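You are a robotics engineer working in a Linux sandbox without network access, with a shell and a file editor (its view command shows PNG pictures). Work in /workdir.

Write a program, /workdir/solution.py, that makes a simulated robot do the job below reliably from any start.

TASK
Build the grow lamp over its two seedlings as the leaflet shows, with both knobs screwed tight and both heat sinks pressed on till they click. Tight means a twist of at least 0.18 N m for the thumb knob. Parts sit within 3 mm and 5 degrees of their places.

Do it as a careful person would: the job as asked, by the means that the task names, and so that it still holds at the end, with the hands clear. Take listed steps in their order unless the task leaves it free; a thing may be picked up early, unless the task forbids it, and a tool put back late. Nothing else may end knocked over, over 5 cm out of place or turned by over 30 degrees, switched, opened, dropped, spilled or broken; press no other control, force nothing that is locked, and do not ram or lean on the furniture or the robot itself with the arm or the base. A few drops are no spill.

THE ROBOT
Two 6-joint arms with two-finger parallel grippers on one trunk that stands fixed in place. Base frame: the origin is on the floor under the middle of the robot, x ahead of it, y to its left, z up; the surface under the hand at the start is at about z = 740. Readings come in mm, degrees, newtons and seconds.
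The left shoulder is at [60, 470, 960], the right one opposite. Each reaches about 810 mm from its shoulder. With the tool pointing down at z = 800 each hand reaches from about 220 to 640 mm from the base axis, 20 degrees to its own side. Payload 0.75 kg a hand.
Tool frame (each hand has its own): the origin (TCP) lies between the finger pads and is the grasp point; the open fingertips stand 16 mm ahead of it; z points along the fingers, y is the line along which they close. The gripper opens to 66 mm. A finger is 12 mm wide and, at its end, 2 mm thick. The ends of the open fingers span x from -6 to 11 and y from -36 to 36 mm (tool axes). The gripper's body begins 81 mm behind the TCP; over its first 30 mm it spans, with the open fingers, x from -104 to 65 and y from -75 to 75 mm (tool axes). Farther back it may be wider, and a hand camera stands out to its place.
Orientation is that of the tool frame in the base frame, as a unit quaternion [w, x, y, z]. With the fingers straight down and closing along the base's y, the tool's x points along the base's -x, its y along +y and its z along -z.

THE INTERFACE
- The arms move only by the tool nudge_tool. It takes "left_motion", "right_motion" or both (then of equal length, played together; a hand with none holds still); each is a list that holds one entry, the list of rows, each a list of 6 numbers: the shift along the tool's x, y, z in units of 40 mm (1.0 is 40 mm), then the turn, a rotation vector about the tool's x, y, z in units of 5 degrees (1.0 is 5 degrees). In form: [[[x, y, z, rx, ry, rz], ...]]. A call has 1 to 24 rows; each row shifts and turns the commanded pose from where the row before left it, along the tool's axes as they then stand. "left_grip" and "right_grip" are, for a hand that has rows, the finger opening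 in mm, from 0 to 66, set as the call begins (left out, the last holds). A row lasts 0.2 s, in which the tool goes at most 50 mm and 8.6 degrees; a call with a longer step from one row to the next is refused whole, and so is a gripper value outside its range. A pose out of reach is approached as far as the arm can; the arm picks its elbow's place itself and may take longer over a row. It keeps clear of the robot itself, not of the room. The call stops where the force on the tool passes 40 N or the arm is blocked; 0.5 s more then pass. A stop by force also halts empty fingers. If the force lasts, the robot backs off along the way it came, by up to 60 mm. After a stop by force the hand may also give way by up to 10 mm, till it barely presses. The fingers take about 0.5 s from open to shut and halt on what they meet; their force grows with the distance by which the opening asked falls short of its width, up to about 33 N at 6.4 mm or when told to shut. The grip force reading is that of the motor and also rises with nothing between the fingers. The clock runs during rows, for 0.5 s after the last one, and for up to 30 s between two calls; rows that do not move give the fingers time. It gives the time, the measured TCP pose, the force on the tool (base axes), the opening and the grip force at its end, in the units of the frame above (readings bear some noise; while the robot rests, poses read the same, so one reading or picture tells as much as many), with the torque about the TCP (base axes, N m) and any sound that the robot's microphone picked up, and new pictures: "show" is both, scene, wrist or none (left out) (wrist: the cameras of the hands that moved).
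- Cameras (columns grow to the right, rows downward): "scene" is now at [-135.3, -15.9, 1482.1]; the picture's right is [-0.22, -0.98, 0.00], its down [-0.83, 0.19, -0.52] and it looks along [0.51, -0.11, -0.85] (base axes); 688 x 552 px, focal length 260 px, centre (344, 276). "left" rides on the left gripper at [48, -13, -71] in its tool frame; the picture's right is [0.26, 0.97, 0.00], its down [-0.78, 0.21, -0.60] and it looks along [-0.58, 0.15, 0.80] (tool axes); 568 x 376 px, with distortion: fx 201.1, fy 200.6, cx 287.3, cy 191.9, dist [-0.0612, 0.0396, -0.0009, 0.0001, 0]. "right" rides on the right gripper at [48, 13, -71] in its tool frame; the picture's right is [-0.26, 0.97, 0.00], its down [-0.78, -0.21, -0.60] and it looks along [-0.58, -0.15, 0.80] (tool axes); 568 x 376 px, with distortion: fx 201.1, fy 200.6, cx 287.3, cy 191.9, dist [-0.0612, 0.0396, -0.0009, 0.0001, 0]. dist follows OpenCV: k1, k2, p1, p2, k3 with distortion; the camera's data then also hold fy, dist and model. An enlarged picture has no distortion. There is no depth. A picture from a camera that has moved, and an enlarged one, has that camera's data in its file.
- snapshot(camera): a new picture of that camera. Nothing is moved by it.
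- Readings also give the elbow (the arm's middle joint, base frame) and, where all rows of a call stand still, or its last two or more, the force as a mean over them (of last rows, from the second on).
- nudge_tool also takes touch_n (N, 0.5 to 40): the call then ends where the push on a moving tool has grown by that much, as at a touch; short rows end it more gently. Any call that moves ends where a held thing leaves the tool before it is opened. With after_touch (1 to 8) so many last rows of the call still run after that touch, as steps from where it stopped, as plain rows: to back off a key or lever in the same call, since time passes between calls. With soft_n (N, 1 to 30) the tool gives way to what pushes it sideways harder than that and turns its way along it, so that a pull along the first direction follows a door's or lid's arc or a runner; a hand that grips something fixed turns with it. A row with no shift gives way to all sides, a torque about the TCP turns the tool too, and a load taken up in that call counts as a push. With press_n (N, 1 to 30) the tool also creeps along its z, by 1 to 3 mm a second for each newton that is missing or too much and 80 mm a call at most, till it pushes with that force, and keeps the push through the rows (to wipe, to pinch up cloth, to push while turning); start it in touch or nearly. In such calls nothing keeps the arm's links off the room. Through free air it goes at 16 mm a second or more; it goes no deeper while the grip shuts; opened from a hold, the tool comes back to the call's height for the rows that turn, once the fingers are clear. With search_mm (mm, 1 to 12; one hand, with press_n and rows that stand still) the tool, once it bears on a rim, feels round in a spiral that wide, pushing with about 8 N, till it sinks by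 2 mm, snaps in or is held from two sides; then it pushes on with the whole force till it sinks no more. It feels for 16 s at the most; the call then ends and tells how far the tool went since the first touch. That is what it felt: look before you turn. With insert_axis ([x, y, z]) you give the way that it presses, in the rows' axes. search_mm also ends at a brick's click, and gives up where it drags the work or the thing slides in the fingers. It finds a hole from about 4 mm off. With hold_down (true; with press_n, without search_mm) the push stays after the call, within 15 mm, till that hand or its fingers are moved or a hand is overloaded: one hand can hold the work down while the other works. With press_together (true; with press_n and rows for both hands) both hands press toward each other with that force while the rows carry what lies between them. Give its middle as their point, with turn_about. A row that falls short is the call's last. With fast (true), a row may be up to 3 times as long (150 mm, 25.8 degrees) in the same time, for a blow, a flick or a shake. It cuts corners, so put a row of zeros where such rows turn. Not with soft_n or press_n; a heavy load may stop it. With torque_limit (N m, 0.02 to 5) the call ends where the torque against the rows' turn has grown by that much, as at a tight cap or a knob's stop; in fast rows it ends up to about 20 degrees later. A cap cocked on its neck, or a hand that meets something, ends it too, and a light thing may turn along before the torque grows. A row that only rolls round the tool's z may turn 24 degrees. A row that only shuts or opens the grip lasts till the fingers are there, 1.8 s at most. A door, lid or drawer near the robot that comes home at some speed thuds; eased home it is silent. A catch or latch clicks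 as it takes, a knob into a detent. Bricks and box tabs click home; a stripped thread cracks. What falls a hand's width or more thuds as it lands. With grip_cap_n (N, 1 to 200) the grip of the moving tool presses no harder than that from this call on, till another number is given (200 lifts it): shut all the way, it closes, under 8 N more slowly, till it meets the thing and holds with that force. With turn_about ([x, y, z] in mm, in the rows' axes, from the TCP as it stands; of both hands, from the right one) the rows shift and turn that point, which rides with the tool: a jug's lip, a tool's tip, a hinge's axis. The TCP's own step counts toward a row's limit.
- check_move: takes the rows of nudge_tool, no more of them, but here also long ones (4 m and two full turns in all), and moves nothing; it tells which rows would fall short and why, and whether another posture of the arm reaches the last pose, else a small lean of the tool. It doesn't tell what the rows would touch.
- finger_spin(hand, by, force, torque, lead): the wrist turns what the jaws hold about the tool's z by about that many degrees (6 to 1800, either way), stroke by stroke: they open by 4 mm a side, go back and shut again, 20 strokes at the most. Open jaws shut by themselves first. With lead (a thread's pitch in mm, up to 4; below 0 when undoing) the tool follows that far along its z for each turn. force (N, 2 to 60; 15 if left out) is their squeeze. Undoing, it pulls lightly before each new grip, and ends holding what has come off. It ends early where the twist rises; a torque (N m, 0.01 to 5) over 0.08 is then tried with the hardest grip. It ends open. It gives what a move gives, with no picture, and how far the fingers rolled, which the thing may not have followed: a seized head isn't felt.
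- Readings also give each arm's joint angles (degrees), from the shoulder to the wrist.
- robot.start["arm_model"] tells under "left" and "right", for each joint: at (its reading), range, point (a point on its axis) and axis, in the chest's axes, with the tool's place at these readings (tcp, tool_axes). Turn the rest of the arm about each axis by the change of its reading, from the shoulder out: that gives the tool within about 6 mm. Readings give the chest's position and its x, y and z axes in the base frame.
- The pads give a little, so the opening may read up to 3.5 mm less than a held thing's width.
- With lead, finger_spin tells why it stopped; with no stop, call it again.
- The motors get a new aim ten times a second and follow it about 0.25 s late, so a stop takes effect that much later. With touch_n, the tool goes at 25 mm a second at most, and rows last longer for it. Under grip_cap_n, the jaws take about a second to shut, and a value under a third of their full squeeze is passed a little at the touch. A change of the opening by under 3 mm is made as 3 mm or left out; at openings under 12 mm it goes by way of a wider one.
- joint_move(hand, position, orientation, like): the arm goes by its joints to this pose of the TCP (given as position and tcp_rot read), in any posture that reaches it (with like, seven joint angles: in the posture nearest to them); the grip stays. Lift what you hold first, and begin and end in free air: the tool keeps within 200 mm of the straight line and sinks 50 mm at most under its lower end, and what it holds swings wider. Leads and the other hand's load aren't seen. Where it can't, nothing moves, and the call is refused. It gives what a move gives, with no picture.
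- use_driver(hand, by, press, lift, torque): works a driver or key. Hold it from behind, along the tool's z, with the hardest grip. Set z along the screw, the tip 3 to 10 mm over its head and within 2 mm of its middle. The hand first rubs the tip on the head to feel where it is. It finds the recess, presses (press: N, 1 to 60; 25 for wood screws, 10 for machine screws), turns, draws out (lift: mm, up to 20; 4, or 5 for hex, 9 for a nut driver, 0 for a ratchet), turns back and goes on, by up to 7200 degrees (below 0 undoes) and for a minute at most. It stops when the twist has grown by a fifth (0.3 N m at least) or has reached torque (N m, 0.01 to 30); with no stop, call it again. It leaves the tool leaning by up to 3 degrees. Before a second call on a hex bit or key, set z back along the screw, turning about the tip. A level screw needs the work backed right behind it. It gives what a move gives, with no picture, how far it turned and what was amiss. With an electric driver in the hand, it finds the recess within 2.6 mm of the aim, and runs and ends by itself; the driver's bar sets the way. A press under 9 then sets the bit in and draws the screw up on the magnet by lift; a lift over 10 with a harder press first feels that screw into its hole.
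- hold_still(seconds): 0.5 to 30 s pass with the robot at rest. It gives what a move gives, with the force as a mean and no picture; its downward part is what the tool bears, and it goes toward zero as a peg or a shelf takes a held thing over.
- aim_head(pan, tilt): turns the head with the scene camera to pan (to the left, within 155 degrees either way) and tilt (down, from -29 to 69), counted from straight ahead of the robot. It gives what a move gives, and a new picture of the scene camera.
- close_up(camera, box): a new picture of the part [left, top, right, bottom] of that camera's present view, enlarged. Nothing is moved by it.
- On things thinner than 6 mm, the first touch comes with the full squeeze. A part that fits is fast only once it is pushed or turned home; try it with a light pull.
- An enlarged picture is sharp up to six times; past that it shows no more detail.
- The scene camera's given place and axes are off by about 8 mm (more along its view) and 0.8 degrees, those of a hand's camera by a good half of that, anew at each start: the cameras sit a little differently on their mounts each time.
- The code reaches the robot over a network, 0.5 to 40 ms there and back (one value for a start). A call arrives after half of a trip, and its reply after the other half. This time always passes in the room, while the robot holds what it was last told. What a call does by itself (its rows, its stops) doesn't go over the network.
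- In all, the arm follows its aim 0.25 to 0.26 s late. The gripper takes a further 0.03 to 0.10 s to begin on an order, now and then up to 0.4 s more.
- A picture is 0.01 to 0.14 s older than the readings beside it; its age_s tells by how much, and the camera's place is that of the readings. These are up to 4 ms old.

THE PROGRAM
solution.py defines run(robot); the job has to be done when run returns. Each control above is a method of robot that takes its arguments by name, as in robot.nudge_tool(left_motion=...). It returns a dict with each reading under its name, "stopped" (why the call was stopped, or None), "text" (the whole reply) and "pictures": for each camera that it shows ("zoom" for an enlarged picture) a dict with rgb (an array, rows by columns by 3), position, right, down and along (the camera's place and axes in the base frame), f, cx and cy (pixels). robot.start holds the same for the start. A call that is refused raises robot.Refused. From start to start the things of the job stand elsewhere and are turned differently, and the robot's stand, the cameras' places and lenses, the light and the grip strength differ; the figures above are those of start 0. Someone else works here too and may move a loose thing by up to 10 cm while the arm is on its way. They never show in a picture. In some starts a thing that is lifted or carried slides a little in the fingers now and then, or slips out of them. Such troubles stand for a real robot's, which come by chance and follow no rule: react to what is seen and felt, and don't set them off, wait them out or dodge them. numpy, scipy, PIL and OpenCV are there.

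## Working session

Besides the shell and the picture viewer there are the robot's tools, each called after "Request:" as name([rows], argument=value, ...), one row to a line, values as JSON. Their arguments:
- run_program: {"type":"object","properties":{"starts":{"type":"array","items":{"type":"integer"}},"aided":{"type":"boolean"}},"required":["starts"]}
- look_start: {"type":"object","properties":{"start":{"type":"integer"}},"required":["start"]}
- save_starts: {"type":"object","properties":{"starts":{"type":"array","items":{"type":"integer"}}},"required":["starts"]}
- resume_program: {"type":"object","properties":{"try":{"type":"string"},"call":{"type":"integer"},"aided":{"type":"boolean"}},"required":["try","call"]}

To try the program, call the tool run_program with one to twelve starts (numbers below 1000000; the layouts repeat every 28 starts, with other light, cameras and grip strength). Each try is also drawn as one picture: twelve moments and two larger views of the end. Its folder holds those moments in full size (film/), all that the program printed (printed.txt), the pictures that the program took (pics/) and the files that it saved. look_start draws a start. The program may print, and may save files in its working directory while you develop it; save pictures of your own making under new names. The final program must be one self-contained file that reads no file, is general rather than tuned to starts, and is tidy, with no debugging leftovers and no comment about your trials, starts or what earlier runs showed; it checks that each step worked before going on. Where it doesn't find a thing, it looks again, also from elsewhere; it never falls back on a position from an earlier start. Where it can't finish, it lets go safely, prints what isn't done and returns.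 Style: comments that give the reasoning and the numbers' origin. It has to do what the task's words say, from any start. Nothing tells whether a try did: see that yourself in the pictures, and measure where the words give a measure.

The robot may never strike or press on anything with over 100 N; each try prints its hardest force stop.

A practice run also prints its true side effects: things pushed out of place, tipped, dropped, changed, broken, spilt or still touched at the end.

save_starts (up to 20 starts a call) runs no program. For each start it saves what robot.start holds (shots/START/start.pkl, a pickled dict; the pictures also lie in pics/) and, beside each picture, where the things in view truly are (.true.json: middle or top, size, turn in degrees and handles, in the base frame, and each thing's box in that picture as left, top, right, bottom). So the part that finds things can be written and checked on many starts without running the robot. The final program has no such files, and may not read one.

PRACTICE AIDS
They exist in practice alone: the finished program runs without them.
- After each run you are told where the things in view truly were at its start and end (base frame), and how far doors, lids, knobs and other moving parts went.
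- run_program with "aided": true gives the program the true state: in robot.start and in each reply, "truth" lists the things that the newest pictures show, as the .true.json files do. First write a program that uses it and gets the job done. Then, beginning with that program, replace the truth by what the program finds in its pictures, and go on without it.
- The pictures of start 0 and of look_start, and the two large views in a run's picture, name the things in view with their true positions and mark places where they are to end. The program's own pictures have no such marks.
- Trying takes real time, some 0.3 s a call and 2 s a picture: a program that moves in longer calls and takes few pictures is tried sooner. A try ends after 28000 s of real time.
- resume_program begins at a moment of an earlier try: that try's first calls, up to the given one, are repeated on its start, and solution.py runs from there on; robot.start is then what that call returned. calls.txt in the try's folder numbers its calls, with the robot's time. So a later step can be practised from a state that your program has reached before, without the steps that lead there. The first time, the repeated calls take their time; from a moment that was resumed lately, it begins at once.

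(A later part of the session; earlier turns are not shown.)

```bash
cd /workdir && cat src/40_rig.py src/45_survey.py
```

```text
# ---------------------------------------------------------------- what stands on the table

CELL, MAP_CORNER, MAP_SIZE = 2.5, np.array([100.0, -800.0]), np.array([360, 640])
CRUISE = TABLE + 95  # long moves stay above any loose part (the pots are 80 high), wherever it may have got to


def cells_of(points):
    return np.clip((points[..., :2] - MAP_CORNER) / CELL + 0.5, 0, MAP_SIZE - 1).astype(np.int32)


def disc(radius):
    return cv2.getStructuringElement(cv2.MORPH_ELLIPSE, (2 * int(round(radius)) + 1,) * 2)


class Ground:
    """A height map of the clutter and the given things, widened by a small margin and by a large one."""

    def __init__(self, clutter, things):
        tops = np.full(MAP_SIZE, TABLE, np.float32)
        hulls = [apply(thing.pose, hull) for thing in things for hull in thing.kind.bulk]
        for hull in sorted(hulls, key=lambda hull: hull[:, 2].max()):
            cv2.fillConvexPoly(tops, cv2.convexHull(cells_of(hull)[:, ::-1].copy()), float(hull[:, 2].max()))
        self.tops = np.maximum(tops, clutter)
        self.near, self.wide = (cv2.dilate(self.tops, disc(margin / CELL)) for margin in (2.5, 15))

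    def headroom(self, points):
        """The least height of the points above the map, with the small margin and with the large one."""
        x, y = cells_of(points).T
        return (points[:, 2] - self.near[x, y]).min(), (points[:, 2] - self.wide[x, y]).min()


# ---------------------------------------------------------------- the robot as a whole

class Rig:
    """Both arms and the cameras, and what is known of the table."""

    def __init__(self, robot):
        self.robot, self.arms, self.things = robot, [], []
        self.arms = [Arm(self, name) for name in ("right", "left")]
        self.clutter = np.full(MAP_SIZE, TABLE, np.float32)
        self.heard = ""

    def call(self, name, **arguments):
        reply = getattr(self.robot, name)(**arguments)
        if "left_position" in reply:
            self.heard += reply["text"]
            for arm in self.arms:
                arm.read(reply)
                if arm.load:
                    arm.load.pose = arm.tool @ arm.hold
        return reply

    def all(self, kind):
        return [thing for thing in self.things if thing.kind is kind]

    def loose(self, *kinds):
        return [thing for thing in self.things if thing.kind in kinds and not thing.fitted]

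    def ground(self, *without, coming=()):
        without += tuple(arm.load for arm in self.arms)
        return Ground(self.clutter, [thing for thing in self.things if thing not in without] + list(coming))

    # ------------------------------------------------------------ moving

    def body(self, arm, q, gap, load=True):
        """Points on the hand, its load and the forearm at these joint angles."""
        joints, _, tool = arm.chain(q + arm.zero)
        forearm = np.linspace(joints[3], joints[2], 14)[:, None] + grid((-36, 36), (-36, 36), (-42, -42), pitch=18)
        points = [apply(tool, gripper_points(gap)), forearm.reshape(-1, 3)]
        if load and arm.load:
            points.append(apply(tool @ arm.hold, arm.load.kind.shape.hull[::3]))
        return np.vstack(points)

    def route(self, arm, goal):
        """Joint angles along a way to the goal: up, across as low as is safe, and down."""
        ground, ends = self.ground(), (arm.tool, goal)

        def aloft(m, height):
            m = raised(m, max(0, height - m[2, 3]))
            x, y, z = m[:3, 3] - HAND * m[:3, 2] - arm.shoulder
            excess = max(0, 1 - np.sqrt(STRETCH ** 2 - z ** 2) / np.hypot(x, y))
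            return shifted(m, (-excess * x, -excess * y, 0))

        def headroom(path):
            return np.min([(*ground.headroom(points), points[:, 2].min())
                           for points in (self.body(arm, q, max(arm.gap, arm.opening)) for q in path)], axis=0)

        floor = CRUISE if norm((goal - ends[0])[:2, 3]) > 70 else TABLE
        allowed = min(0, *(headroom([arm.angles(m)])[0] for m in ends)) - 1
        lowest = min(m[2, 3] for m in ends)
        # A way round by the front of the table is taken only if it saves much height.
        for _, height, detour in sorted((height + 90 * detour, height, detour) for detour in (0, 1)
                                        for height in np.arange(lowest, 1160, 15)):
            up, down = ([arm.angles(aloft(m, z)) for z in np.linspace(m[2, 3], height, 9)] for m in ends)
            marks = [up[-1], down[-1]]
            if detour:
                middle = arm.true_pose(np.mean(marks, axis=0))
                marks.insert(1, arm.angles(aloft(shifted(middle, (250 - middle[0, 3], 0, 0)), height)))
            across = [q for a, b in zip(marks, marks[1:])
                      for q in np.linspace(a, b, int(np.abs((b - a) * (1, 1, 1, .4, .4, .25)).max() / 1.5) + 2)]
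            if all(wide > 12 and low > floor for _, wide, low in (headroom([q]) for q in across)) and \
                    headroom(up + down)[0] > allowed and all(arm.slack(arm.true_pose(q)) > -2 for q in marks):
                return up + across + down[::-1]
        raise Trouble(f"the {arm.name} arm finds no free way")

    def travel(self, arm, goal):
        for other in self.arms:
            if other is not arm:
                self.park(other)
        stop = arm.follow(self.route(arm, goal), 35)
        if stop:
            raise Trouble(f"the {arm.name} arm was stopped on its way: {stop}")

    def park(self, arm):
        """Out of the other arm's way and out of the head camera's sight of the parts."""
        spot = tool_pose((250, -arm.sign * 480, 1030))
        if norm(arm.tool[:3, 3] - spot[:3, 3]) > 30:
            arm.follow(self.route(arm, spot), 40)

    # ------------------------------------------------------------ looking with a hand's camera

    def view(self, arm, points, margin=6.0):
        """An enlarged picture of these points and margin mm round them, with the fingers masked."""
        lens = arm.lens
        size = np.array(lens["rgb"].shape[1::-1])
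        seen = apply(inv(arm.tool @ arm.mount), points)
        depth = np.maximum(seen[:, 2:], 20)
        low, high = (np.clip((lens["cx"], lens["cy"]) + lens["f"] * (seen[:, :2] + sign * margin) / depth, 0, size)
                     for sign in (-1, 1))
        low, high = low.min(0), high.max(0)
        half = size / 2 * max(1 / 6, *((high - low) / size))
        middle = np.clip((low + high) / 2, half, size - half)
        picture = self.call("close_up", camera=arm.name, box=[*map(float, middle - half), *map(float, middle + half)])
        picture = picture["pictures"]["zoom"]
        # The joints creep a little after a move, so their angles are taken from the picture's own data.
        q = arm.solve(camera_pose(picture) @ inv(arm.nominal_mount))
        view = self.masked(View(picture, arm.true_pose(q) @ arm.mount), arm, arm.true_pose(q))
        view.q = q
        return view

    def masked(self, view, arm, tool):
        view.tool = tool
        for side in (-1, 1):
            sections = apply(tool, finger_sections(arm.gap, side))
            for pair in zip(sections, sections[1:]):
                view.block(np.vstack(pair))
        return view

    def others(self, thing):
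        """The things that may stand in the way of a look at this one."""
        return [(other.kind.shape, other.pose) for other in self.things
                if other is not thing and norm((other.at - thing.at)[:2]) < 260]

    # ------------------------------------------------------------ calibration

    def vantages(self, arm, target, count, distances):
        """Poses that see the target well, in postures as unlike each other as the room allows."""
        ground, found = self.ground(), []
        towards = np.degrees(np.arctan2(*(target - arm.shoulder)[1::-1]))
        for heading, lean, roll, distance in itertools.product(range(-80, 81, 20), (-10, 5, 20, 35), (-45, 0, 45),
                                                               distances):
            m = tool_pose(target, towards + heading, lean) @ pose(by=(0, 0, roll)) @ pose((-10, 0, -distance))
            if arm.slack(m) > 3 and ground.headroom(self.body(arm, arm.angles(m), 66))[1] > 55:
                found.append(arm.angles(m))
        if not found:
            return []
        found = np.array(found)
        scaled = found / (found.std(0) + 1)
        chosen = [norm(scaled - scaled.mean(0), axis=1).argmin()]
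        while len(chosen) < count:
            chosen.append(norm(scaled[:, None] - scaled[chosen], axis=2).min(1).argmax())
        order = chosen[:1] + sorted(chosen[1:], key=lambda i: found[i, 5])
        return [arm.true_pose(found[i]) for i in order]

    def calibrate(self, base):
        """Find the joints' zero errors and the cameras' true mounts from several looks at the base."""
        sights, first = {}, base.pose
        # Expected errors: the joints, the cameras (from the task's text), and the base as the head saw it.
        spread = np.array(([1, 1, 1, 2, 2, 2] + [3, 3, 3, .35, .35, .35]) * 2 + [20, 20, 2])
        x = np.zeros(27)

        def misfit(trial):
            for arm, own in zip(self.arms, trial[:24].reshape(2, 12)):
                arm.zero, arm.mount = own[:6], pose(own[6:9], own[9:]) @ arm.nominal_mount
            base.pose = first @ upright((*trial[24:26], 0), trial[26])
            misses = [trial / spread]
            for (arm, view), (_, seen, whiten) in sights.items():
                drift = inv(arm.true_pose(view.q) @ arm.mount @ seen) @ base.pose
                misses.append(whiten @ np.r_[drift[:3, 3], turn_of(drift[:3, :3])])
            return np.concatenate(misses)

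        def measure(arm, view, doubt):
            view.camera = arm.true_pose(view.q) @ arm.mount
            _, m = view.search(BASE.shape, base.pose, np.array((1, 1, .4, 0, 0, .2)) * doubt, self.others(base))
            m, share, cover = fit([view], BASE.shape, m, (20, 20, 20, 4, 4, 4), (7, 5, 3, 2, 1.3, 1)[2 * (doubt < 5):],
                                  self.others(base))
            if share > max(0.55, sights.get((arm, view), [0])[0] - 0.02):
                # The arm model itself is good to about 0.4 mm and 0.15 degrees.
                whiten = inv(np.linalg.cholesky(cover + np.diag([.16] * 3 + [.02] * 3)))
                sights[arm, view] = share, inv(view.camera) @ m, whiten
                x[:] = least_squares(misfit, x, x_scale=spread, loss="soft_l1", f_scale=2, max_nfev=12).x
                misfit(x)

        for arm in self.arms:
            views = []
            for m in self.vantages(arm, base.at + 15 * UP, 7, (150, 210)):
                self.travel(arm, m)
                doubt = (45, 15, 8)[min(sum(seer is arm for seer, _ in sights), 2)]
                views.append(self.view(arm, apply(base.pose, BASE.shape.hull), doubt))
                measure(arm, views[-1], doubt)
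            # The first views were matched from a poor guess and may have caught on wrong edges.
            for view in views + views:
                measure(arm, view, 3)
            if sum(seer is arm for seer, _ in sights) < 4:
                raise Trouble(f"the {arm.name} hand's camera can't make out the base")


# ---------------------------------------------------------------- finding the parts

STOCK = {BASE: 1, SAUCER: 1, BAR: 1, HOLDER: 1, POST: 2, POT: 2, SINK: 2, MODULE: 2, SHADE: 2, KNOB: 2}
# Colours against the table's own, which cancels the light and the camera's cast: the logarithms of
# brightness, of red over green and of blue over green, then the scatter of each (measured in close-ups).
TONES = {WHITE: (.28, -.07, .12, .2, .04, .05), GREEN: (-.75, -.58, -.28, .35, .2, .12),
         CLAY: (-.75, .43, -.15, .35, .11, .11), WOOD: (-.65, .24, -.27, .35, .08, .11),
         BLACK: (-1.35, -.07, .14, .4, .1, .12), PINK: (-.15, .49, .33, .35, .13, .22),
         BLUE: (-1.05, -.52, .66, .45, .2, .22)}
MAP_POINTS = np.dstack([*(MAP_CORNER[:, None, None] + CELL * np.indices(MAP_SIZE)), np.full(MAP_SIZE, TABLE)])


class Outlook:
    """A wide view of the table, sorted by colour."""

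    def __init__(self, view):
        self.view = view
        logs = np.log(cv2.GaussianBlur(view.rgb.astype(np.float32), (0, 0), 1) + 8)
        # Most of the work area is bare, so its median is the table's colour.
        uv = view.pixels(grid((300, 700), (-400, 400), (TABLE, TABLE), pitch=6))
        x, y = uv[view.open_at(uv)].astype(int).T
        logs -= np.median(logs[y, x], axis=0)
        self.tone = np.dstack([logs.mean(2), logs[..., 0] - logs[..., 1], logs[..., 2] - logs[..., 1]])
        # Shadows darken the table but hardly tint it.
        self.bare = (norm(self.tone[..., 1:], axis=2) < 0.07) & (self.tone[..., 0] > -0.7)
        lit = self.flat(self.bare & (self.tone[..., 0] > -0.4), 0) > 0.5
        lit = cv2.morphologyEx(lit.astype(np.uint8), cv2.MORPH_OPEN, disc(6))
        self.table = cv2.fillConvexPoly(0 * lit, cv2.convexHull(cv2.findNonZero(lit)), 1) > 0 if lit.any() else lit > 0

    def likeness(self, hue):
        tone = np.array(TONES[hue], np.float32)
        return np.exp(-0.25 * (((self.tone - tone[:3]) / tone[3:]) ** 2).sum(2) ** 2 / 3)

    def flat(self, picture, height):
        """The picture laid out on the map's cells, as if all that it shows were this high over the table."""
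        uv = self.view.pixels(MAP_POINTS + height * UP).astype(np.float32)
        return cv2.remap(picture.astype(np.float32), uv, None, cv2.INTER_LINEAR)

    def cover(self, things, margin=0.0):
        """Which pixels these things take up, with margin mm round them."""
        mask = np.zeros(self.bare.shape, np.uint8)
        for thing in things:
            for hull in thing.kind.bulk:
                corners = cv2.convexHull(np.clip(self.view.pixels(apply(thing.pose, hull)), -2e4, 2e4).astype(np.int32))
                cv2.fillConvexPoly(mask, corners, 1)
                cv2.polylines(mask, [corners], True, 1, int(2 * margin * self.view.scale(thing.at)) + 1)
        return mask > 0

    def shows_gone(self, thing):
        """Whether there is bare table where the thing should be. The steel posts mirror the table."""
        if thing.kind is POST or not self.view.open_at(self.view.pixels(thing.at[None]))[0]:
            return False
        return self.bare[self.cover([thing])].mean() > 0.6

    def guesses(self, kind, likeness):
        """The poses at which the kind's footprint is best filled by its colour, with little of that round it."""
        flat = self.flat(likeness, 0.4 * kind.shape.high[2])
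        half, scores = int(kind.radius / CELL) + 10, []
        yaws = range(0, 180, 10) if kind.radius > 40 else [0]
        for yaw in yaws:
            corners = np.round(apply(upright((0, 0, 0), yaw), kind.shape.hull)[:, 1::-1] / CELL + half)
            stamp = cv2.fillConvexPoly(np.zeros((2 * half + 1,) * 2, np.float32), cv2.convexHull(corners.astype(np.int32)), 1)
            ring = cv2.dilate(stamp, disc(9)) - cv2.dilate(stamp, disc(4))
            scores.append(cv2.filter2D(flat, -1, stamp / stamp.sum() - 0.7 * ring / ring.sum()))
        score, best = np.max(scores, axis=0) * self.table, np.argmax(scores, axis=0)
        least = max(0.06, 0.3 * score.max())
        for _ in range(6):
            cell = np.unravel_index(score.argmax(), score.shape)
            if score[cell] > least:
                yield upright(MAP_POINTS[cell], yaws[best[cell]])
            score[norm(MAP_POINTS - MAP_POINTS[cell], axis=2) < 10 + 0.7 * kind.radius] = 0

    def find(self, kind, known):
        """The best match for a further part of this kind that stands on the table, or None."""
        view, others = self.view, [(thing.kind.shape, thing.pose) for thing in known]
        if kind is POST:
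            slots = [holder.pose @ pose((0, y, 10)) for holder in known if holder.kind is HOLDER for y in (-33, 33)]
            found = [locate([view], kind.shape, m, (5, 5, 0, 0, 0, 0), (3, 3, .1, .1, .1, 1), others)
                     for m in slots if all(norm(thing.at - m[:3, 3]) > 20 for thing in known)]
            return next((Thing(kind, m) for m, share, _ in found if share > 0.55), None)
        free = ~self.cover(known, 3) & (view.blocked == 0)
        likeness, best = self.likeness(kind.shape.solids[0].hue) * free, (0.0, None)
        for m in self.guesses(kind, likeness):
            spin = 10 if kind.radius > 40 else kind.symmetry / 2 * kind.keyed
            reach = 10 + 0.15 * kind.height
            m, share, _ = locate([view], kind.shape, m, (reach, reach, 0, 0, 0, spin),
                                 (5, 5, .1, .1, .1, 5 if spin else .01), others)
            inside = self.cover([Thing(kind, m)]) & free
            fill = likeness[inside].sum() / (inside.sum() + 20)
            if share > SEEN + 0.1 and fill > kind.fill and share + fill > best[0]:
                best = share + fill, Thing(kind, m)
            if best[0] > 0.7 + kind.fill and share > 0.7:
                break
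        return best[1]

    def clutter(self, known):
        """Heights of all else on the table: as tall as it can be, going by its outline in this one view."""
        odd = cv2.morphologyEx((~self.bare & ~self.cover(known, 6)).astype(np.uint8), cv2.MORPH_OPEN, disc(4))
        odd = cv2.morphologyEx(odd, cv2.MORPH_CLOSE, disc(4))
        taken, tops = self.table.copy(), np.full(MAP_SIZE, TABLE, np.float32)
        for height in range(0, 220, 10):
            taken &= self.flat(odd, height) > 0.5
            tops += 10 * taken
        return cv2.morphologyEx(tops, cv2.MORPH_CLOSE, disc(5))


class Surveyor(Rig):
    """Keeps track of where the parts stand."""

    head_error = np.eye(4)

    def overview(self):
        """The head camera's view of the work area, pieced together from six pictures enlarged four times."""
        for arm in self.arms:
            self.park(arm)
        wide = self.call("aim_head", pan=0, tilt=48)["pictures"]["scene"]
        h, w = (length / 4 for length in wide["rgb"].shape[:2])
        tiles = [[self.call("close_up", camera="scene", box=[w * x, h * y, w * (x + 1), h * (y + 1)])["pictures"]["zoom"]
                  for x in (0.5, 1.5, 2.5)] for y in (1, 2)]
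        whole = dict(tiles[0][0], rgb=np.vstack([np.hstack([tile["rgb"] for tile in row]) for row in tiles]))
        return Outlook(View(whole, self.head_error @ camera_pose(whole)))

    def missing(self):
        return [kind for kind, count in STOCK.items() if len(self.all(kind)) < count]

    def take_stock(self, outlook):
        """Drop the loose things that have left their spots, and look for those that are missing."""
        self.things = [thing for thing in self.things if thing.fitted or not outlook.shows_gone(thing)]
        for kind in self.missing():
            while kind in self.missing() and (thing := outlook.find(kind, self.things)):
                self.things.append(thing)

    def survey(self, near=None):
        """Find all the parts: with the head's camera, then with the hands' from above, beginning near that point."""
        head = self.overview()
        self.take_stock(head)
        x, y, _ = self.base.at
        near = (x + 150, y + 280, TABLE) if near is None else near  # the posts hide what stands behind them
        targets = grid((x - 110, x + 130), (y - 270, y + 270), (TABLE, TABLE), pitch=270)
        for target in sorted(targets, key=lambda target: norm(target - near)):
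            for arm in sorted(self.arms, key=lambda arm: norm(arm.shoulder - target)):
                for m in self.vantages(arm, target, 1, (260, 320)) if self.missing() else ():
                    self.travel(arm, m)
                    self.take_stock(Outlook(self.view(arm, target + grid((-150, 150), (-170, 170), (0, 0), pitch=170))))
        return head

    def prepare(self):
        """Find the base, calibrate the hands' cameras and the head's on it, then find all the rest."""
        for _ in range(3):
            head, self.things = self.overview(), []
            self.take_stock(head)
            if self.all(BASE):
                break
        else:
            raise Trouble("the base is not seen")
        self.base, self.clutter = self.all(BASE)[0], head.clutter(self.things)
        self.base.fitted = True
        # The base's size in the picture also tells how far off the camera is along its view.
        seen = fit([head.view], BASE.shape, self.base.pose, (30, 30, 30, .3, .3, 3), (4, 3, 2, 2))[0]
        self.calibrate(self.base)
        self.head_error = self.base.pose @ inv(standing(seen))
        for thing in self.things:
            thing.pose = thing.pose if thing is self.base else self.replotted(head.view, thing)
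        head = self.survey()
        self.table, self.clutter = head.table, head.clutter(self.things)

    def replotted(self, view, thing):
        """The pose of a thing that the head saw before its camera's error was known."""
        eye, m = apply(self.head_error, view.camera[:3, 3]), self.head_error @ thing.pose
        return shifted(m, (m[:3, 3] - eye) * (thing.at[2] - m[2, 3]) / (m[2, 3] - eye[2]))
```

```bash
cd /workdir && cat src/50_plan.py src/55_handling.py src/60_job.py
```

```text
# ---------------------------------------------------------------- planning grips

LEANS = range(0, 50, 5)  # beyond 45 degrees the hand's camera meets the table
SMALL = (POST, POT, KNOB, SHADE, MODULE, SINK)


class Place:
    """Where a part goes: a point in the frame of the thing that carries it (none: a spot on the table).

    depth is how far the part travels from first meeting its carrier till it is seated. It is turned
    like its carrier, or like the thing given as guide.
    """

    def __init__(self, carrier, at, depth=0.0, yaw=0.0, guide=None):
        self.carrier, self.at, self.depth, self.yaw = carrier, np.array(at, float), depth, yaw
        self.marks = [mark for mark in (carrier, guide) if mark]

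    @property
    def pose(self):
        if not self.carrier:
            return upright(self.at, self.yaw)
        return upright(apply(self.carrier.pose, self.at), yaw_of(self.marks[-1].pose))

    def focus(self, mark):
        """The point of that mark that matters for this place."""
        return raised(self.pose, self.depth)[:3, 3]


class Studs(Place):
    """The bar's place, given by the tips of the two studs."""

    def __init__(self, posts):
        super().__init__(posts[0], (0, 0, 0), POST_TOP - SHOULDER)
        self.marks = posts

    @property
    def pose(self):
        a, b = (self.focus(post) for post in self.marks)
        return upright((a + b) / 2 - self.depth * UP, np.degrees(np.arctan2(*(a - b)[1::-1])))

    def focus(self, mark):
        return apply(mark.pose, (0, 0, POST_TOP))


def cheapest(options):
    """The option with the least first entry, or one that costs infinitely much."""
    return min(options, key=lambda option: option[0], default=(np.inf,))


def in_way(points, thing):
    """Whether any of the points comes within a few millimetres of a small part."""
    near = norm(points[:, :2] - thing.at[:2], axis=1) < thing.kind.radius + 9
    return (points[near, 2] < thing.at[2] + thing.kind.height + 3).any()


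class Planner(Surveyor):
    """Chooses arm and grip for each move of a part. Costs are in rough units of risk."""

    def strain(self, arm, tool, gap, ground, rise):
        """The cost of having the hand at this pose and rising from it; infinite if that can't be done."""
        slack = arm.slack(tool)
        if slack < 0 or arm.slack(raised(tool, rise)) < 0:
            return np.inf
        q = arm.angles(tool)
        near, wide = ground.headroom(self.body(arm, q, gap, load=False))
        return 2 * (wide < 0) + max(0, 1 - slack / 12) + abs(q[5]) / 120 + abs(q[3]) / 40 if near > 0 else np.inf

    def grips(self, arm, kind, m, ground, rise=0, headings=None):
        """The cost of each grip (heading, lean, offset) that is possible on a part at m."""
        costs = {grip: grip[1] / 15 + grip[2] / 25
                 + self.strain(arm, standing(m) @ kind.grip(*grip), kind.opening, ground, max(rise, kind.hover))
                 for grip in itertools.product(headings or kind.headings, LEANS, kind.offsets)}
        return {grip: cost for grip, cost in costs.items() if cost < np.inf}

    def ease(self, kind, m, ground):
        """The cost of the best grip of either arm on a part at m."""
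        return min([np.inf] + [cost for arm in self.arms for cost in self.grips(arm, kind, m, ground).values()])

    def strokes(self, arm, m, costs):
        """For a knob at m: how far each of these grips can be turned clockwise, in whole lobes."""
        spans = {}
        for heading, lean, offset in costs:
            roll, span = arm.angles(standing(m) @ KNOB.grip(heading, lean))[5], 0
            while span < 270 and ((heading - span - 15) % 360, lean, offset) in costs:
                roll, before = arm.angles(standing(m) @ KNOB.grip(heading - span - 15, lean))[5], roll
                if abs(roll - before) > 90:
                    break
                span += 15
            spans[heading, lean, offset] = span // 45 * 45
        return spans

    def endings(self, arm, thing, place):
        """The cost of each grip with which the thing can be put in that place."""
        costs = self.grips(arm, thing.kind, place.pose, self.ground(thing), place.depth + 20)
        if thing.kind is KNOB:
            spans = self.strokes(arm, place.pose, costs)
            costs = {grip: 0.2 * costs[grip] + grip[1] / 4 + 500 / spans[grip] for grip in costs if spans[grip]}
        return costs

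    @staticmethod
    def pair(kind, first, second):
        """The cheapest two grips that are the same on the part, up to its symmetry: cost, first, second."""
        best = {}
        for grip in sorted(second, key=second.get, reverse=True):
            best[grip[0] % kind.symmetry if kind.keyed else 0, *grip[1:]] = grip
        pairs = [(grip, best.get((grip[0] % kind.symmetry if kind.keyed else 0, *grip[1:]))) for grip in first]
        return min([(first[a] + second[b], a, b) for a, b in pairs if b], default=(np.inf, None, None))

    def lamp(self):
        """Stand-ins for the tall parts of the finished lamp: the two posts, then what they carry."""
        top = PLATE + SHOULDER
        parts = [(POST, -STUD, PLATE), (POST, STUD, PLATE), (BAR, 0, top)]
        parts += [(kind, side * x, top + z) for side in (-1, 1) for kind, x, z in ((KNOB, STUD, 14), (SINK, HOLE, 25))]
        return [Thing(kind, self.base.pose @ pose((x, 0, z))) for kind, x, z in parts]

    def spots(self, thing, taboo=np.zeros((0, 3))):
        """Bare spots for a part to wait on, clear of the taboo points; the middle, which both arms reach, first."""
        bare = self.table & (self.ground(thing).tops < TABLE + 1)
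        bare[tuple(cells_of(taboo[taboo[:, 2] < TABLE + thing.kind.height + 15]).T)] = False
        points = grid((220, 560), (-380, 380), pitch=20)
        room = CELL * ndimage.distance_transform_edt(bare)[tuple(cells_of(points).T)] - thing.kind.radius
        found = []
        for i in np.argsort(np.abs(points[:, 1]) + points[:, 0] - 4 * np.minimum(room, 35)):
            if room[i] > 15 and all(norm(points[i] - other) > 45 for other in found):
                found.append(points[i])
        return [(*point, TABLE) for point in found[:10]]

    def layovers(self, thing, starts, spots):
        """The ways to set the thing down on these spots: cost, arm, grip, spot, grip there; and the grips there."""
        kind, ground = thing.kind, self.ground(thing)
        for spot in spots:
            there = {arm: self.grips(arm, kind, pose(spot), ground, headings=range(0, 360, 15)) for arm in self.arms}
            for yaw in range(0, kind.symmetry if kind.keyed else 1, 15):
                turned = {arm: {((heading - yaw) % 360, *rest): cost for (heading, *rest), cost in there[arm].items()
                                if (heading - yaw) % 360 in kind.headings} for arm in self.arms}
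                for arm in starts:
                    cost, a, b = self.pair(kind, starts[arm], turned[arm])
                    yield (cost, arm, a, Place(None, spot, yaw=yaw), b), turned

    def plan(self, thing, place):
        """The cheapest next move of the thing towards its place: cost, arm, grip, where to, grip there."""
        kind, ground = thing.kind, self.ground(thing)
        starts = {arm: self.grips(arm, kind, thing.pose, ground) for arm in self.arms}
        ends = {arm: self.endings(arm, thing, place) for arm in self.arms}
        moves = [(cost, arm, a, place, b) for arm in self.arms for cost, a, b in [self.pair(kind, starts[arm], ends[arm])]]
        # Setting a part down on the way costs time and is one more chance for a slip.
        least = 6 + sum(min([np.inf] + [c for costs in side.values() for c in costs.values()]) for side in (starts, ends))
        if kind in SMALL and cheapest(moves)[0] > least + 2:
            for (cost, *move), there in self.layovers(thing, starts, self.spots(thing)):
                moves.append((cost + 6 + min(self.pair(kind, there[arm], ends[arm])[0] for arm in self.arms), *move))
        return cheapest(moves)

    def plan_aside(self, thing, starts, taboo=np.zeros((0, 3))):
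        """The cheapest move of the thing to a spot from which it can be taken even when the lamp stands."""
        spots, later = self.spots(thing, taboo), self.ground(thing, coming=self.lamp())
        ease = {spot: self.ease(thing.kind, pose(spot), later) for spot in spots}
        return cheapest((cost + ease[tuple(spot.at)], arm, a, spot, b)
                        for (cost, arm, a, spot, b), _ in self.layovers(thing, starts, spots))

    def drags(self, bar, ground):
        """Ways to pull the bar along with shut fingers in a big hole: cost, arm, tool poses, end pose, swept points."""
        rim = BAR.shape.solids[0].hull[::4]
        for arm, side in itertools.product(self.arms, (-1, 1)):
            hole = (side * HOLE, 0, 0)
            over = pose(apply(bar.pose, hole) + 2.5 * UP)
            hooks = sorted(((lean / 15 + self.strain(arm, over @ BAR.grip(heading, lean), 0, ground, BAR.hover), heading, lean)
                            for heading in range(0, 360, 15) for lean in LEANS))[:3]
            for (cost, heading, lean), way in itertools.product(hooks, np.radians(range(0, 360, 20))):
                step = 10 * np.array([np.cos(way), np.sin(way), 0])
                # The fingers cross the hole's play, about one step, before they bear on its wall.
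                m, tools, swept = bar.pose, [shifted(over @ BAR.grip(heading, lean), i * step) for i in (0, 1)], []
                while cost < np.inf and len(tools) < 16 and step @ (arm.shoulder - m[:3, 3]) > 0:
                    # A rod that rubs on the table turns as if it had a radius of gyration of a third of its length.
                    spin = np.cross(m[:3, :3] @ hole, step)[2] / (HOLE ** 2 + 88 ** 2)
                    m = shifted(swivel(apply(m, hole), np.degrees(spin)) @ m, step)
                    tools = tools + [shifted(tools[-1], step)]
                    if ground.headroom(apply(m, rim) + 2 * UP)[0] < 0 or self.strain(arm, tools[-1], 0, ground, BAR.hover) > 9:
                        break
                    swept = swept + [apply(m, rim), self.body(arm, arm.angles(tools[-1]), 0)]
                    if len(tools) % 2:
                        yield cost + len(tools) / 10, arm, tools, m, np.vstack(swept)

    def plan_room(self, thing, coming=(), gone=()):
        """How to get at a thing that no grip reaches: cost, parts to set aside, points to keep clear, drag.

        coming will stand there by the time that it is taken, and gone will be gone.
        """
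        kind, movable = thing.kind, [other for other in self.loose(*SMALL) if other is not thing]
        then, options = self.ground(thing, *movable, coming=coming), []
        drags = self.drags(thing, self.ground(thing, *movable)) if kind is BAR and thing.at[2] < TABLE + 10 else ()
        for effort, puller, tools, m, swept in [(0, None, None, thing.pose, np.zeros((0, 3))), *drags]:
            crossed = {other for other in movable if in_way(swept, other)}
            for arm in [puller] if puller else self.arms:
                for grip, cost in self.grips(arm, kind, m, then).items():
                    body = self.body(arm, arm.angles(standing(m) @ kind.grip(*grip)), kind.opening)
                    aside = crossed | {other for other in movable if other not in gone and in_way(body, other)}
                    if aside or puller:
                        options.append((effort + cost + 3 * len(aside), aside, np.vstack([swept, body]),
                                        puller and (puller, tools)))
        return cheapest(options)


# ---------------------------------------------------------------- picking and placing

class Handler(Planner):
    """Picks parts up and puts them in their places, looking before and after each contact."""

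    def sight(self, arm, thing, reach=8.0, spin=8.0, sink=3.0, tilt=0.7):
        """Look at a thing that should be within reach mm and spin degrees of its pose; tells whether it is."""
        kind = thing.kind
        view = self.view(arm, apply(thing.pose, kind.shape.hull), reach + 3)
        spin = min(spin, kind.symmetry / 2)
        m, share, _ = locate([view], kind.shape, thing.pose, (reach, reach, sink, 0, 0, spin),
                             (5, 5, sink / 2, tilt, tilt, 5 if spin else 0.01), self.others(thing))
        if share > SEEN:
            thing.pose = m
        return share > SEEN

    def sight_load(self, arm):
        """Measure how the load lies in the fingers; it may have slid or swung between the pads."""
        thing, kind = arm.load, arm.load.kind
        view = self.view(arm, apply(thing.pose, kind.shape.hull), 5)
        m = view.tool @ arm.hold
        pads = inv(m) @ upright(apply(view.tool, (0, 0, 9)), yaw_of(view.tool))
        spin = 12 if kind in (KNOB, SINK) else 0  # these two may turn as the fingers shut
        # The fingers' gap shows that it is there, so a poorer match will do against a background of its colour.
        best = 0.7 * SEEN
        for extent in ((3, 2.5, 2, 0, 3, spin), (5, 1.5, 8, 0, 3, spin), (4, 1.5, 4, 0, 14, spin)):
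            found, share, _ = locate([view], kind.shape, m, extent, (3, 2, 3, 1, 5, 3 if kind.symmetry else .01),
                                     frame=pads)
            if share > best:
                arm.hold, best = inv(view.tool) @ found, share + 0.05
            if best > 0.7:
                break
        thing.pose = arm.tool @ arm.hold
        return best > 0.7 * SEEN

    def pick(self, arm, thing, grip):
        """Take the thing with that grip. Gives False, with nothing touched, if it stands otherwise than planned."""
        kind, planned = thing.kind, thing.pose
        arm.opening = kind.opening
        self.travel(arm, raised(standing(planned) @ kind.grip(*grip), kind.hover))
        if not self.sight(arm, thing, spin=8 if thing.measured else 90):
            self.find_again(arm, thing)
            return False
        thing.measured = True
        if not kind.keyed:
            turned = wrap(yaw_of(thing.pose) - yaw_of(planned))
            grip = (grip[0] - turned, *grip[1:])
        elif abs(wrap(yaw_of(thing.pose) - yaw_of(planned))) > 6:
            return False
        tool = standing(thing.pose) @ kind.grip(*grip)
        if min(arm.slack(tool), arm.slack(raised(tool, kind.hover))) < -2:
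            return False
        arm.line(raised(tool, kind.hover - 6))
        arm.settle(raised(tool, kind.hover - 8), side=1.5, height=4, tilt=1.5, spin=2)
        arm.line(raised(tool, 4), 10, free=False)
        if arm.tool[2, 3] > tool[2, 3] + 8:
            arm.line(raised(tool, kind.hover), free=False)
            raise Trouble(f"the fingers met something over the {kind.name}")
        arm.settle(tool, side=1.0, height=0.8, tilt=1.0, spin=1.5)
        gap = arm.grip(0, kind.force, 4)
        if not kind.width - 4.5 < gap < kind.width + 2:
            self.let_go(arm, kind)
            raise Trouble(f"the fingers shut to {gap} mm on the {kind.name}")
        # The fingers centre the part between them.
        arm.load, arm.hold = thing, inv(arm.tool) @ thing.pose
        arm.hold[1, 3] -= apply(arm.hold, inv(thing.pose)[:3] @ np.append(tool[:3, 3], 1))[1]
        arm.line(raised(arm.tool, 30), 10, free=False)
        return True

    def let_go(self, arm, kind):
        """Ease off, open, and rise clear of the part."""
        arm.follow([arm.q], free=False)
        arm.load = None
        arm.grip(kind.opening, rows=2)
        arm.line(raised(arm.tool, kind.hover), 12)

    def peek(self, arm, place, tool):
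        """A pose near the place from which the camera best sees it past the load."""
        ground, thing, best = self.ground(), arm.load, (-np.inf, raised(tool, place.depth + 15))
        lens = arm.lens
        level = upright((0, 0, 0), yaw_of(tool))
        for ahead, aside, above in itertools.product((-25, 0, 25), (-50, -25, 0, 25, 50), (15, 35)):
            m = shifted(tool, apply(level, (ahead, aside, place.depth + above)))
            if arm.slack(m) < 0 or ground.headroom(self.body(arm, arm.angles(m), arm.gap))[0] < 8:
                continue
            view, seen = self.masked(View(lens, m @ arm.mount), arm, m), []
            for mark in place.marks:
                edges = view.outline(mark.kind.shape, mark.pose, [(thing.kind.shape, m @ arm.hold)])[0]
                near = norm(apply(mark.pose, edges.at) - place.focus(mark), axis=1) < thing.kind.surround
                seen.append(np.log(1 + edges.weight[near].sum()))
            best = max(best, (sum(seen) - norm([ahead, aside, above]) / 250, m), key=lambda option: option[0])
        return best[1]

    def sight_place(self, arm, place):
        """Measure the place with the camera that measures the load, so that their errors cancel."""
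        radius = arm.load.kind.surround
        for mark in place.marks:
            hull = apply(mark.pose, mark.kind.shape.hull)
            view = self.view(arm, hull[norm(hull - place.focus(mark), axis=1) < radius], 5)
            frame = inv(mark.pose) @ upright(place.focus(mark), yaw_of(mark.pose))
            spin = 1 if mark.kind.symmetry else 0.01
            m, share, _ = locate([view], mark.kind.shape, mark.pose, (4, 4, 2, 0, 0, 0), (3, 3, 1.5, .4, .4, spin),
                                 self.others(mark), frame)
            if share < SEEN:
                raise Trouble(f"the {mark.kind.name} is not seen where it should be")
            mark.pose = m

    def put(self, arm, place, grip):
        """Bring the load into its place, with that grip's heading; it is still held afterwards."""
        kind = arm.load.kind
        # The load's turn at its place follows from how it lies in the fingers.
        turned = wrap(grip[0] + yaw_of(place.pose) + 180 - yaw_of(arm.tool) + yaw_of(arm.load.pose) - yaw_of(place.pose))
        turned = np.round(turned / kind.symmetry) * kind.symmetry if kind.keyed and place.carrier else turned

        def seated():
            return place.pose @ upright((0, 0, 0), turned) @ inv(arm.hold)

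        for attempt in range(9):
            if attempt % 3 == 0:
                self.travel(arm, self.peek(arm, place, seated()))
                self.check_load(arm)
                self.sight_load(arm)
                self.sight_place(arm, place)
            if self.lower(arm, place, seated()):
                return
        raise Trouble(f"the {kind.name} does not go in")

    def check_load(self, arm):
        if arm.gap < arm.load.kind.width - 6:
            thing, arm.load = arm.load, None
            raise Trouble(f"the {thing.kind.name} slipped out of the fingers")

    def line_up(self, arm, tool, depth):
        """Bring the load just over the mouth of its place, from above, so that the joints are already sliding."""
        arm.follow([arm.angles(raised(tool, max(depth + 14, (arm.tool - tool)[2, 3] - 10))),
                    arm.angles(raised(tool, depth + 10))], 15)
        arm.line(raised(tool, depth + 6))
        arm.settle(raised(tool, depth + 3), arm.hold[:3, 3], 0.5, 2, 0.7, 0.5 * arm.load.kind.per_mm, 4)

    def lower(self, arm, place, tool):
        """One try at entering the place; tells whether the load went down to its seat."""
        self.line_up(arm, tool, place.depth)
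        if not place.carrier:
            arm.line(raised(tool, -2), 3, free=False)
            return True

        def height():
            return arm.load.at[2] - (tool @ arm.hold)[2, 3]

        before = place.depth
        for level in sorted({max(place.depth - 6, -1), max(place.depth - 15, -1), -1}, reverse=True):
            arm.line(raised(tool, level), 3, free=False)
            # The joints' springs press it on with a few newtons; circling a little lets it find the opening.
            for radius in (0.8, 1.5, 2.3, None):
                if height() < max(2.5, before - 0.4 * (min(before, place.depth) - level)):
                    break
                if not radius:
                    arm.line(raised(arm.tool, place.depth + 6 - height()), 6, free=False)
                    return False
                self.stir(arm, raised(tool, level), radius)
            before = height()
        return True

    def stir(self, arm, tool, radius):
        """Take the load once round a small level circle, twisting it to and fro, and back to the middle."""
        kind, middle = arm.load.kind, pose(apply(tool, arm.hold[:3, 3]))
        twist = 0.5 * radius * kind.per_mm * kind.keyed
        path = [middle @ upright((radius * np.cos(a), radius * np.sin(a), 0), twist * np.sin(2.5 * a)) @ inv(middle) @ tool
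                for a in np.linspace(0, 2.4 * np.pi, 20)]
        arm.follow([arm.angles(m) for m in [tool, *path, tool]], None, free=False)


# ---------------------------------------------------------------- the job

class Builder(Handler):
    """Builds the lamp in the leaflet's order."""

    def mount(self, kind, place):
        """Fit one of the loose parts of this kind in the place, and check that it sits there."""
        for _ in range(10):
            loose = [thing for thing in self.all(kind) if not thing.fitted]
            (cost, arm, grip, target, end), thing = min(((self.plan(thing, place), thing) for thing in loose),
                                                        key=lambda option: option[0][0])
            if cost == np.inf:
                raise Trouble(f"no grip reaches the {kind.name}")
            if not self.pick(arm, thing, grip):
                continue
            self.put(arm, target, end)
            self.let_go(arm, kind)
            if self.sits(arm, thing, target) and target is place:
                thing.fitted = True
                return thing
        raise Trouble(f"the {kind.name} is not in its place")

    def sits(self, arm, thing, place):
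        if not self.sight(arm, thing, reach=4, spin=4, sink=6, tilt=3):
            raise Trouble(f"the {thing.kind.name} is not seen at its place")
        miss = inv(place.pose) @ thing.pose
        return norm(miss[:3, 3]) < 2.5 and tilt_of(miss) < 4

    def build(self):
        base = self.all(BASE)[0]
        sides = (1, -1)
        saucer = self.mount(SAUCER, Place(base, (0, 0, PLATE), 6))
        for side in sides:
            self.mount(POT, Place(saucer, (side * HOLE, 0, 2.5), 10))
        posts = [self.mount(POST, Place(base, (side * STUD, 0, PLATE), 38 - PLATE)) for side in sides]
        bar = self.mount(BAR, Studs(posts))
```

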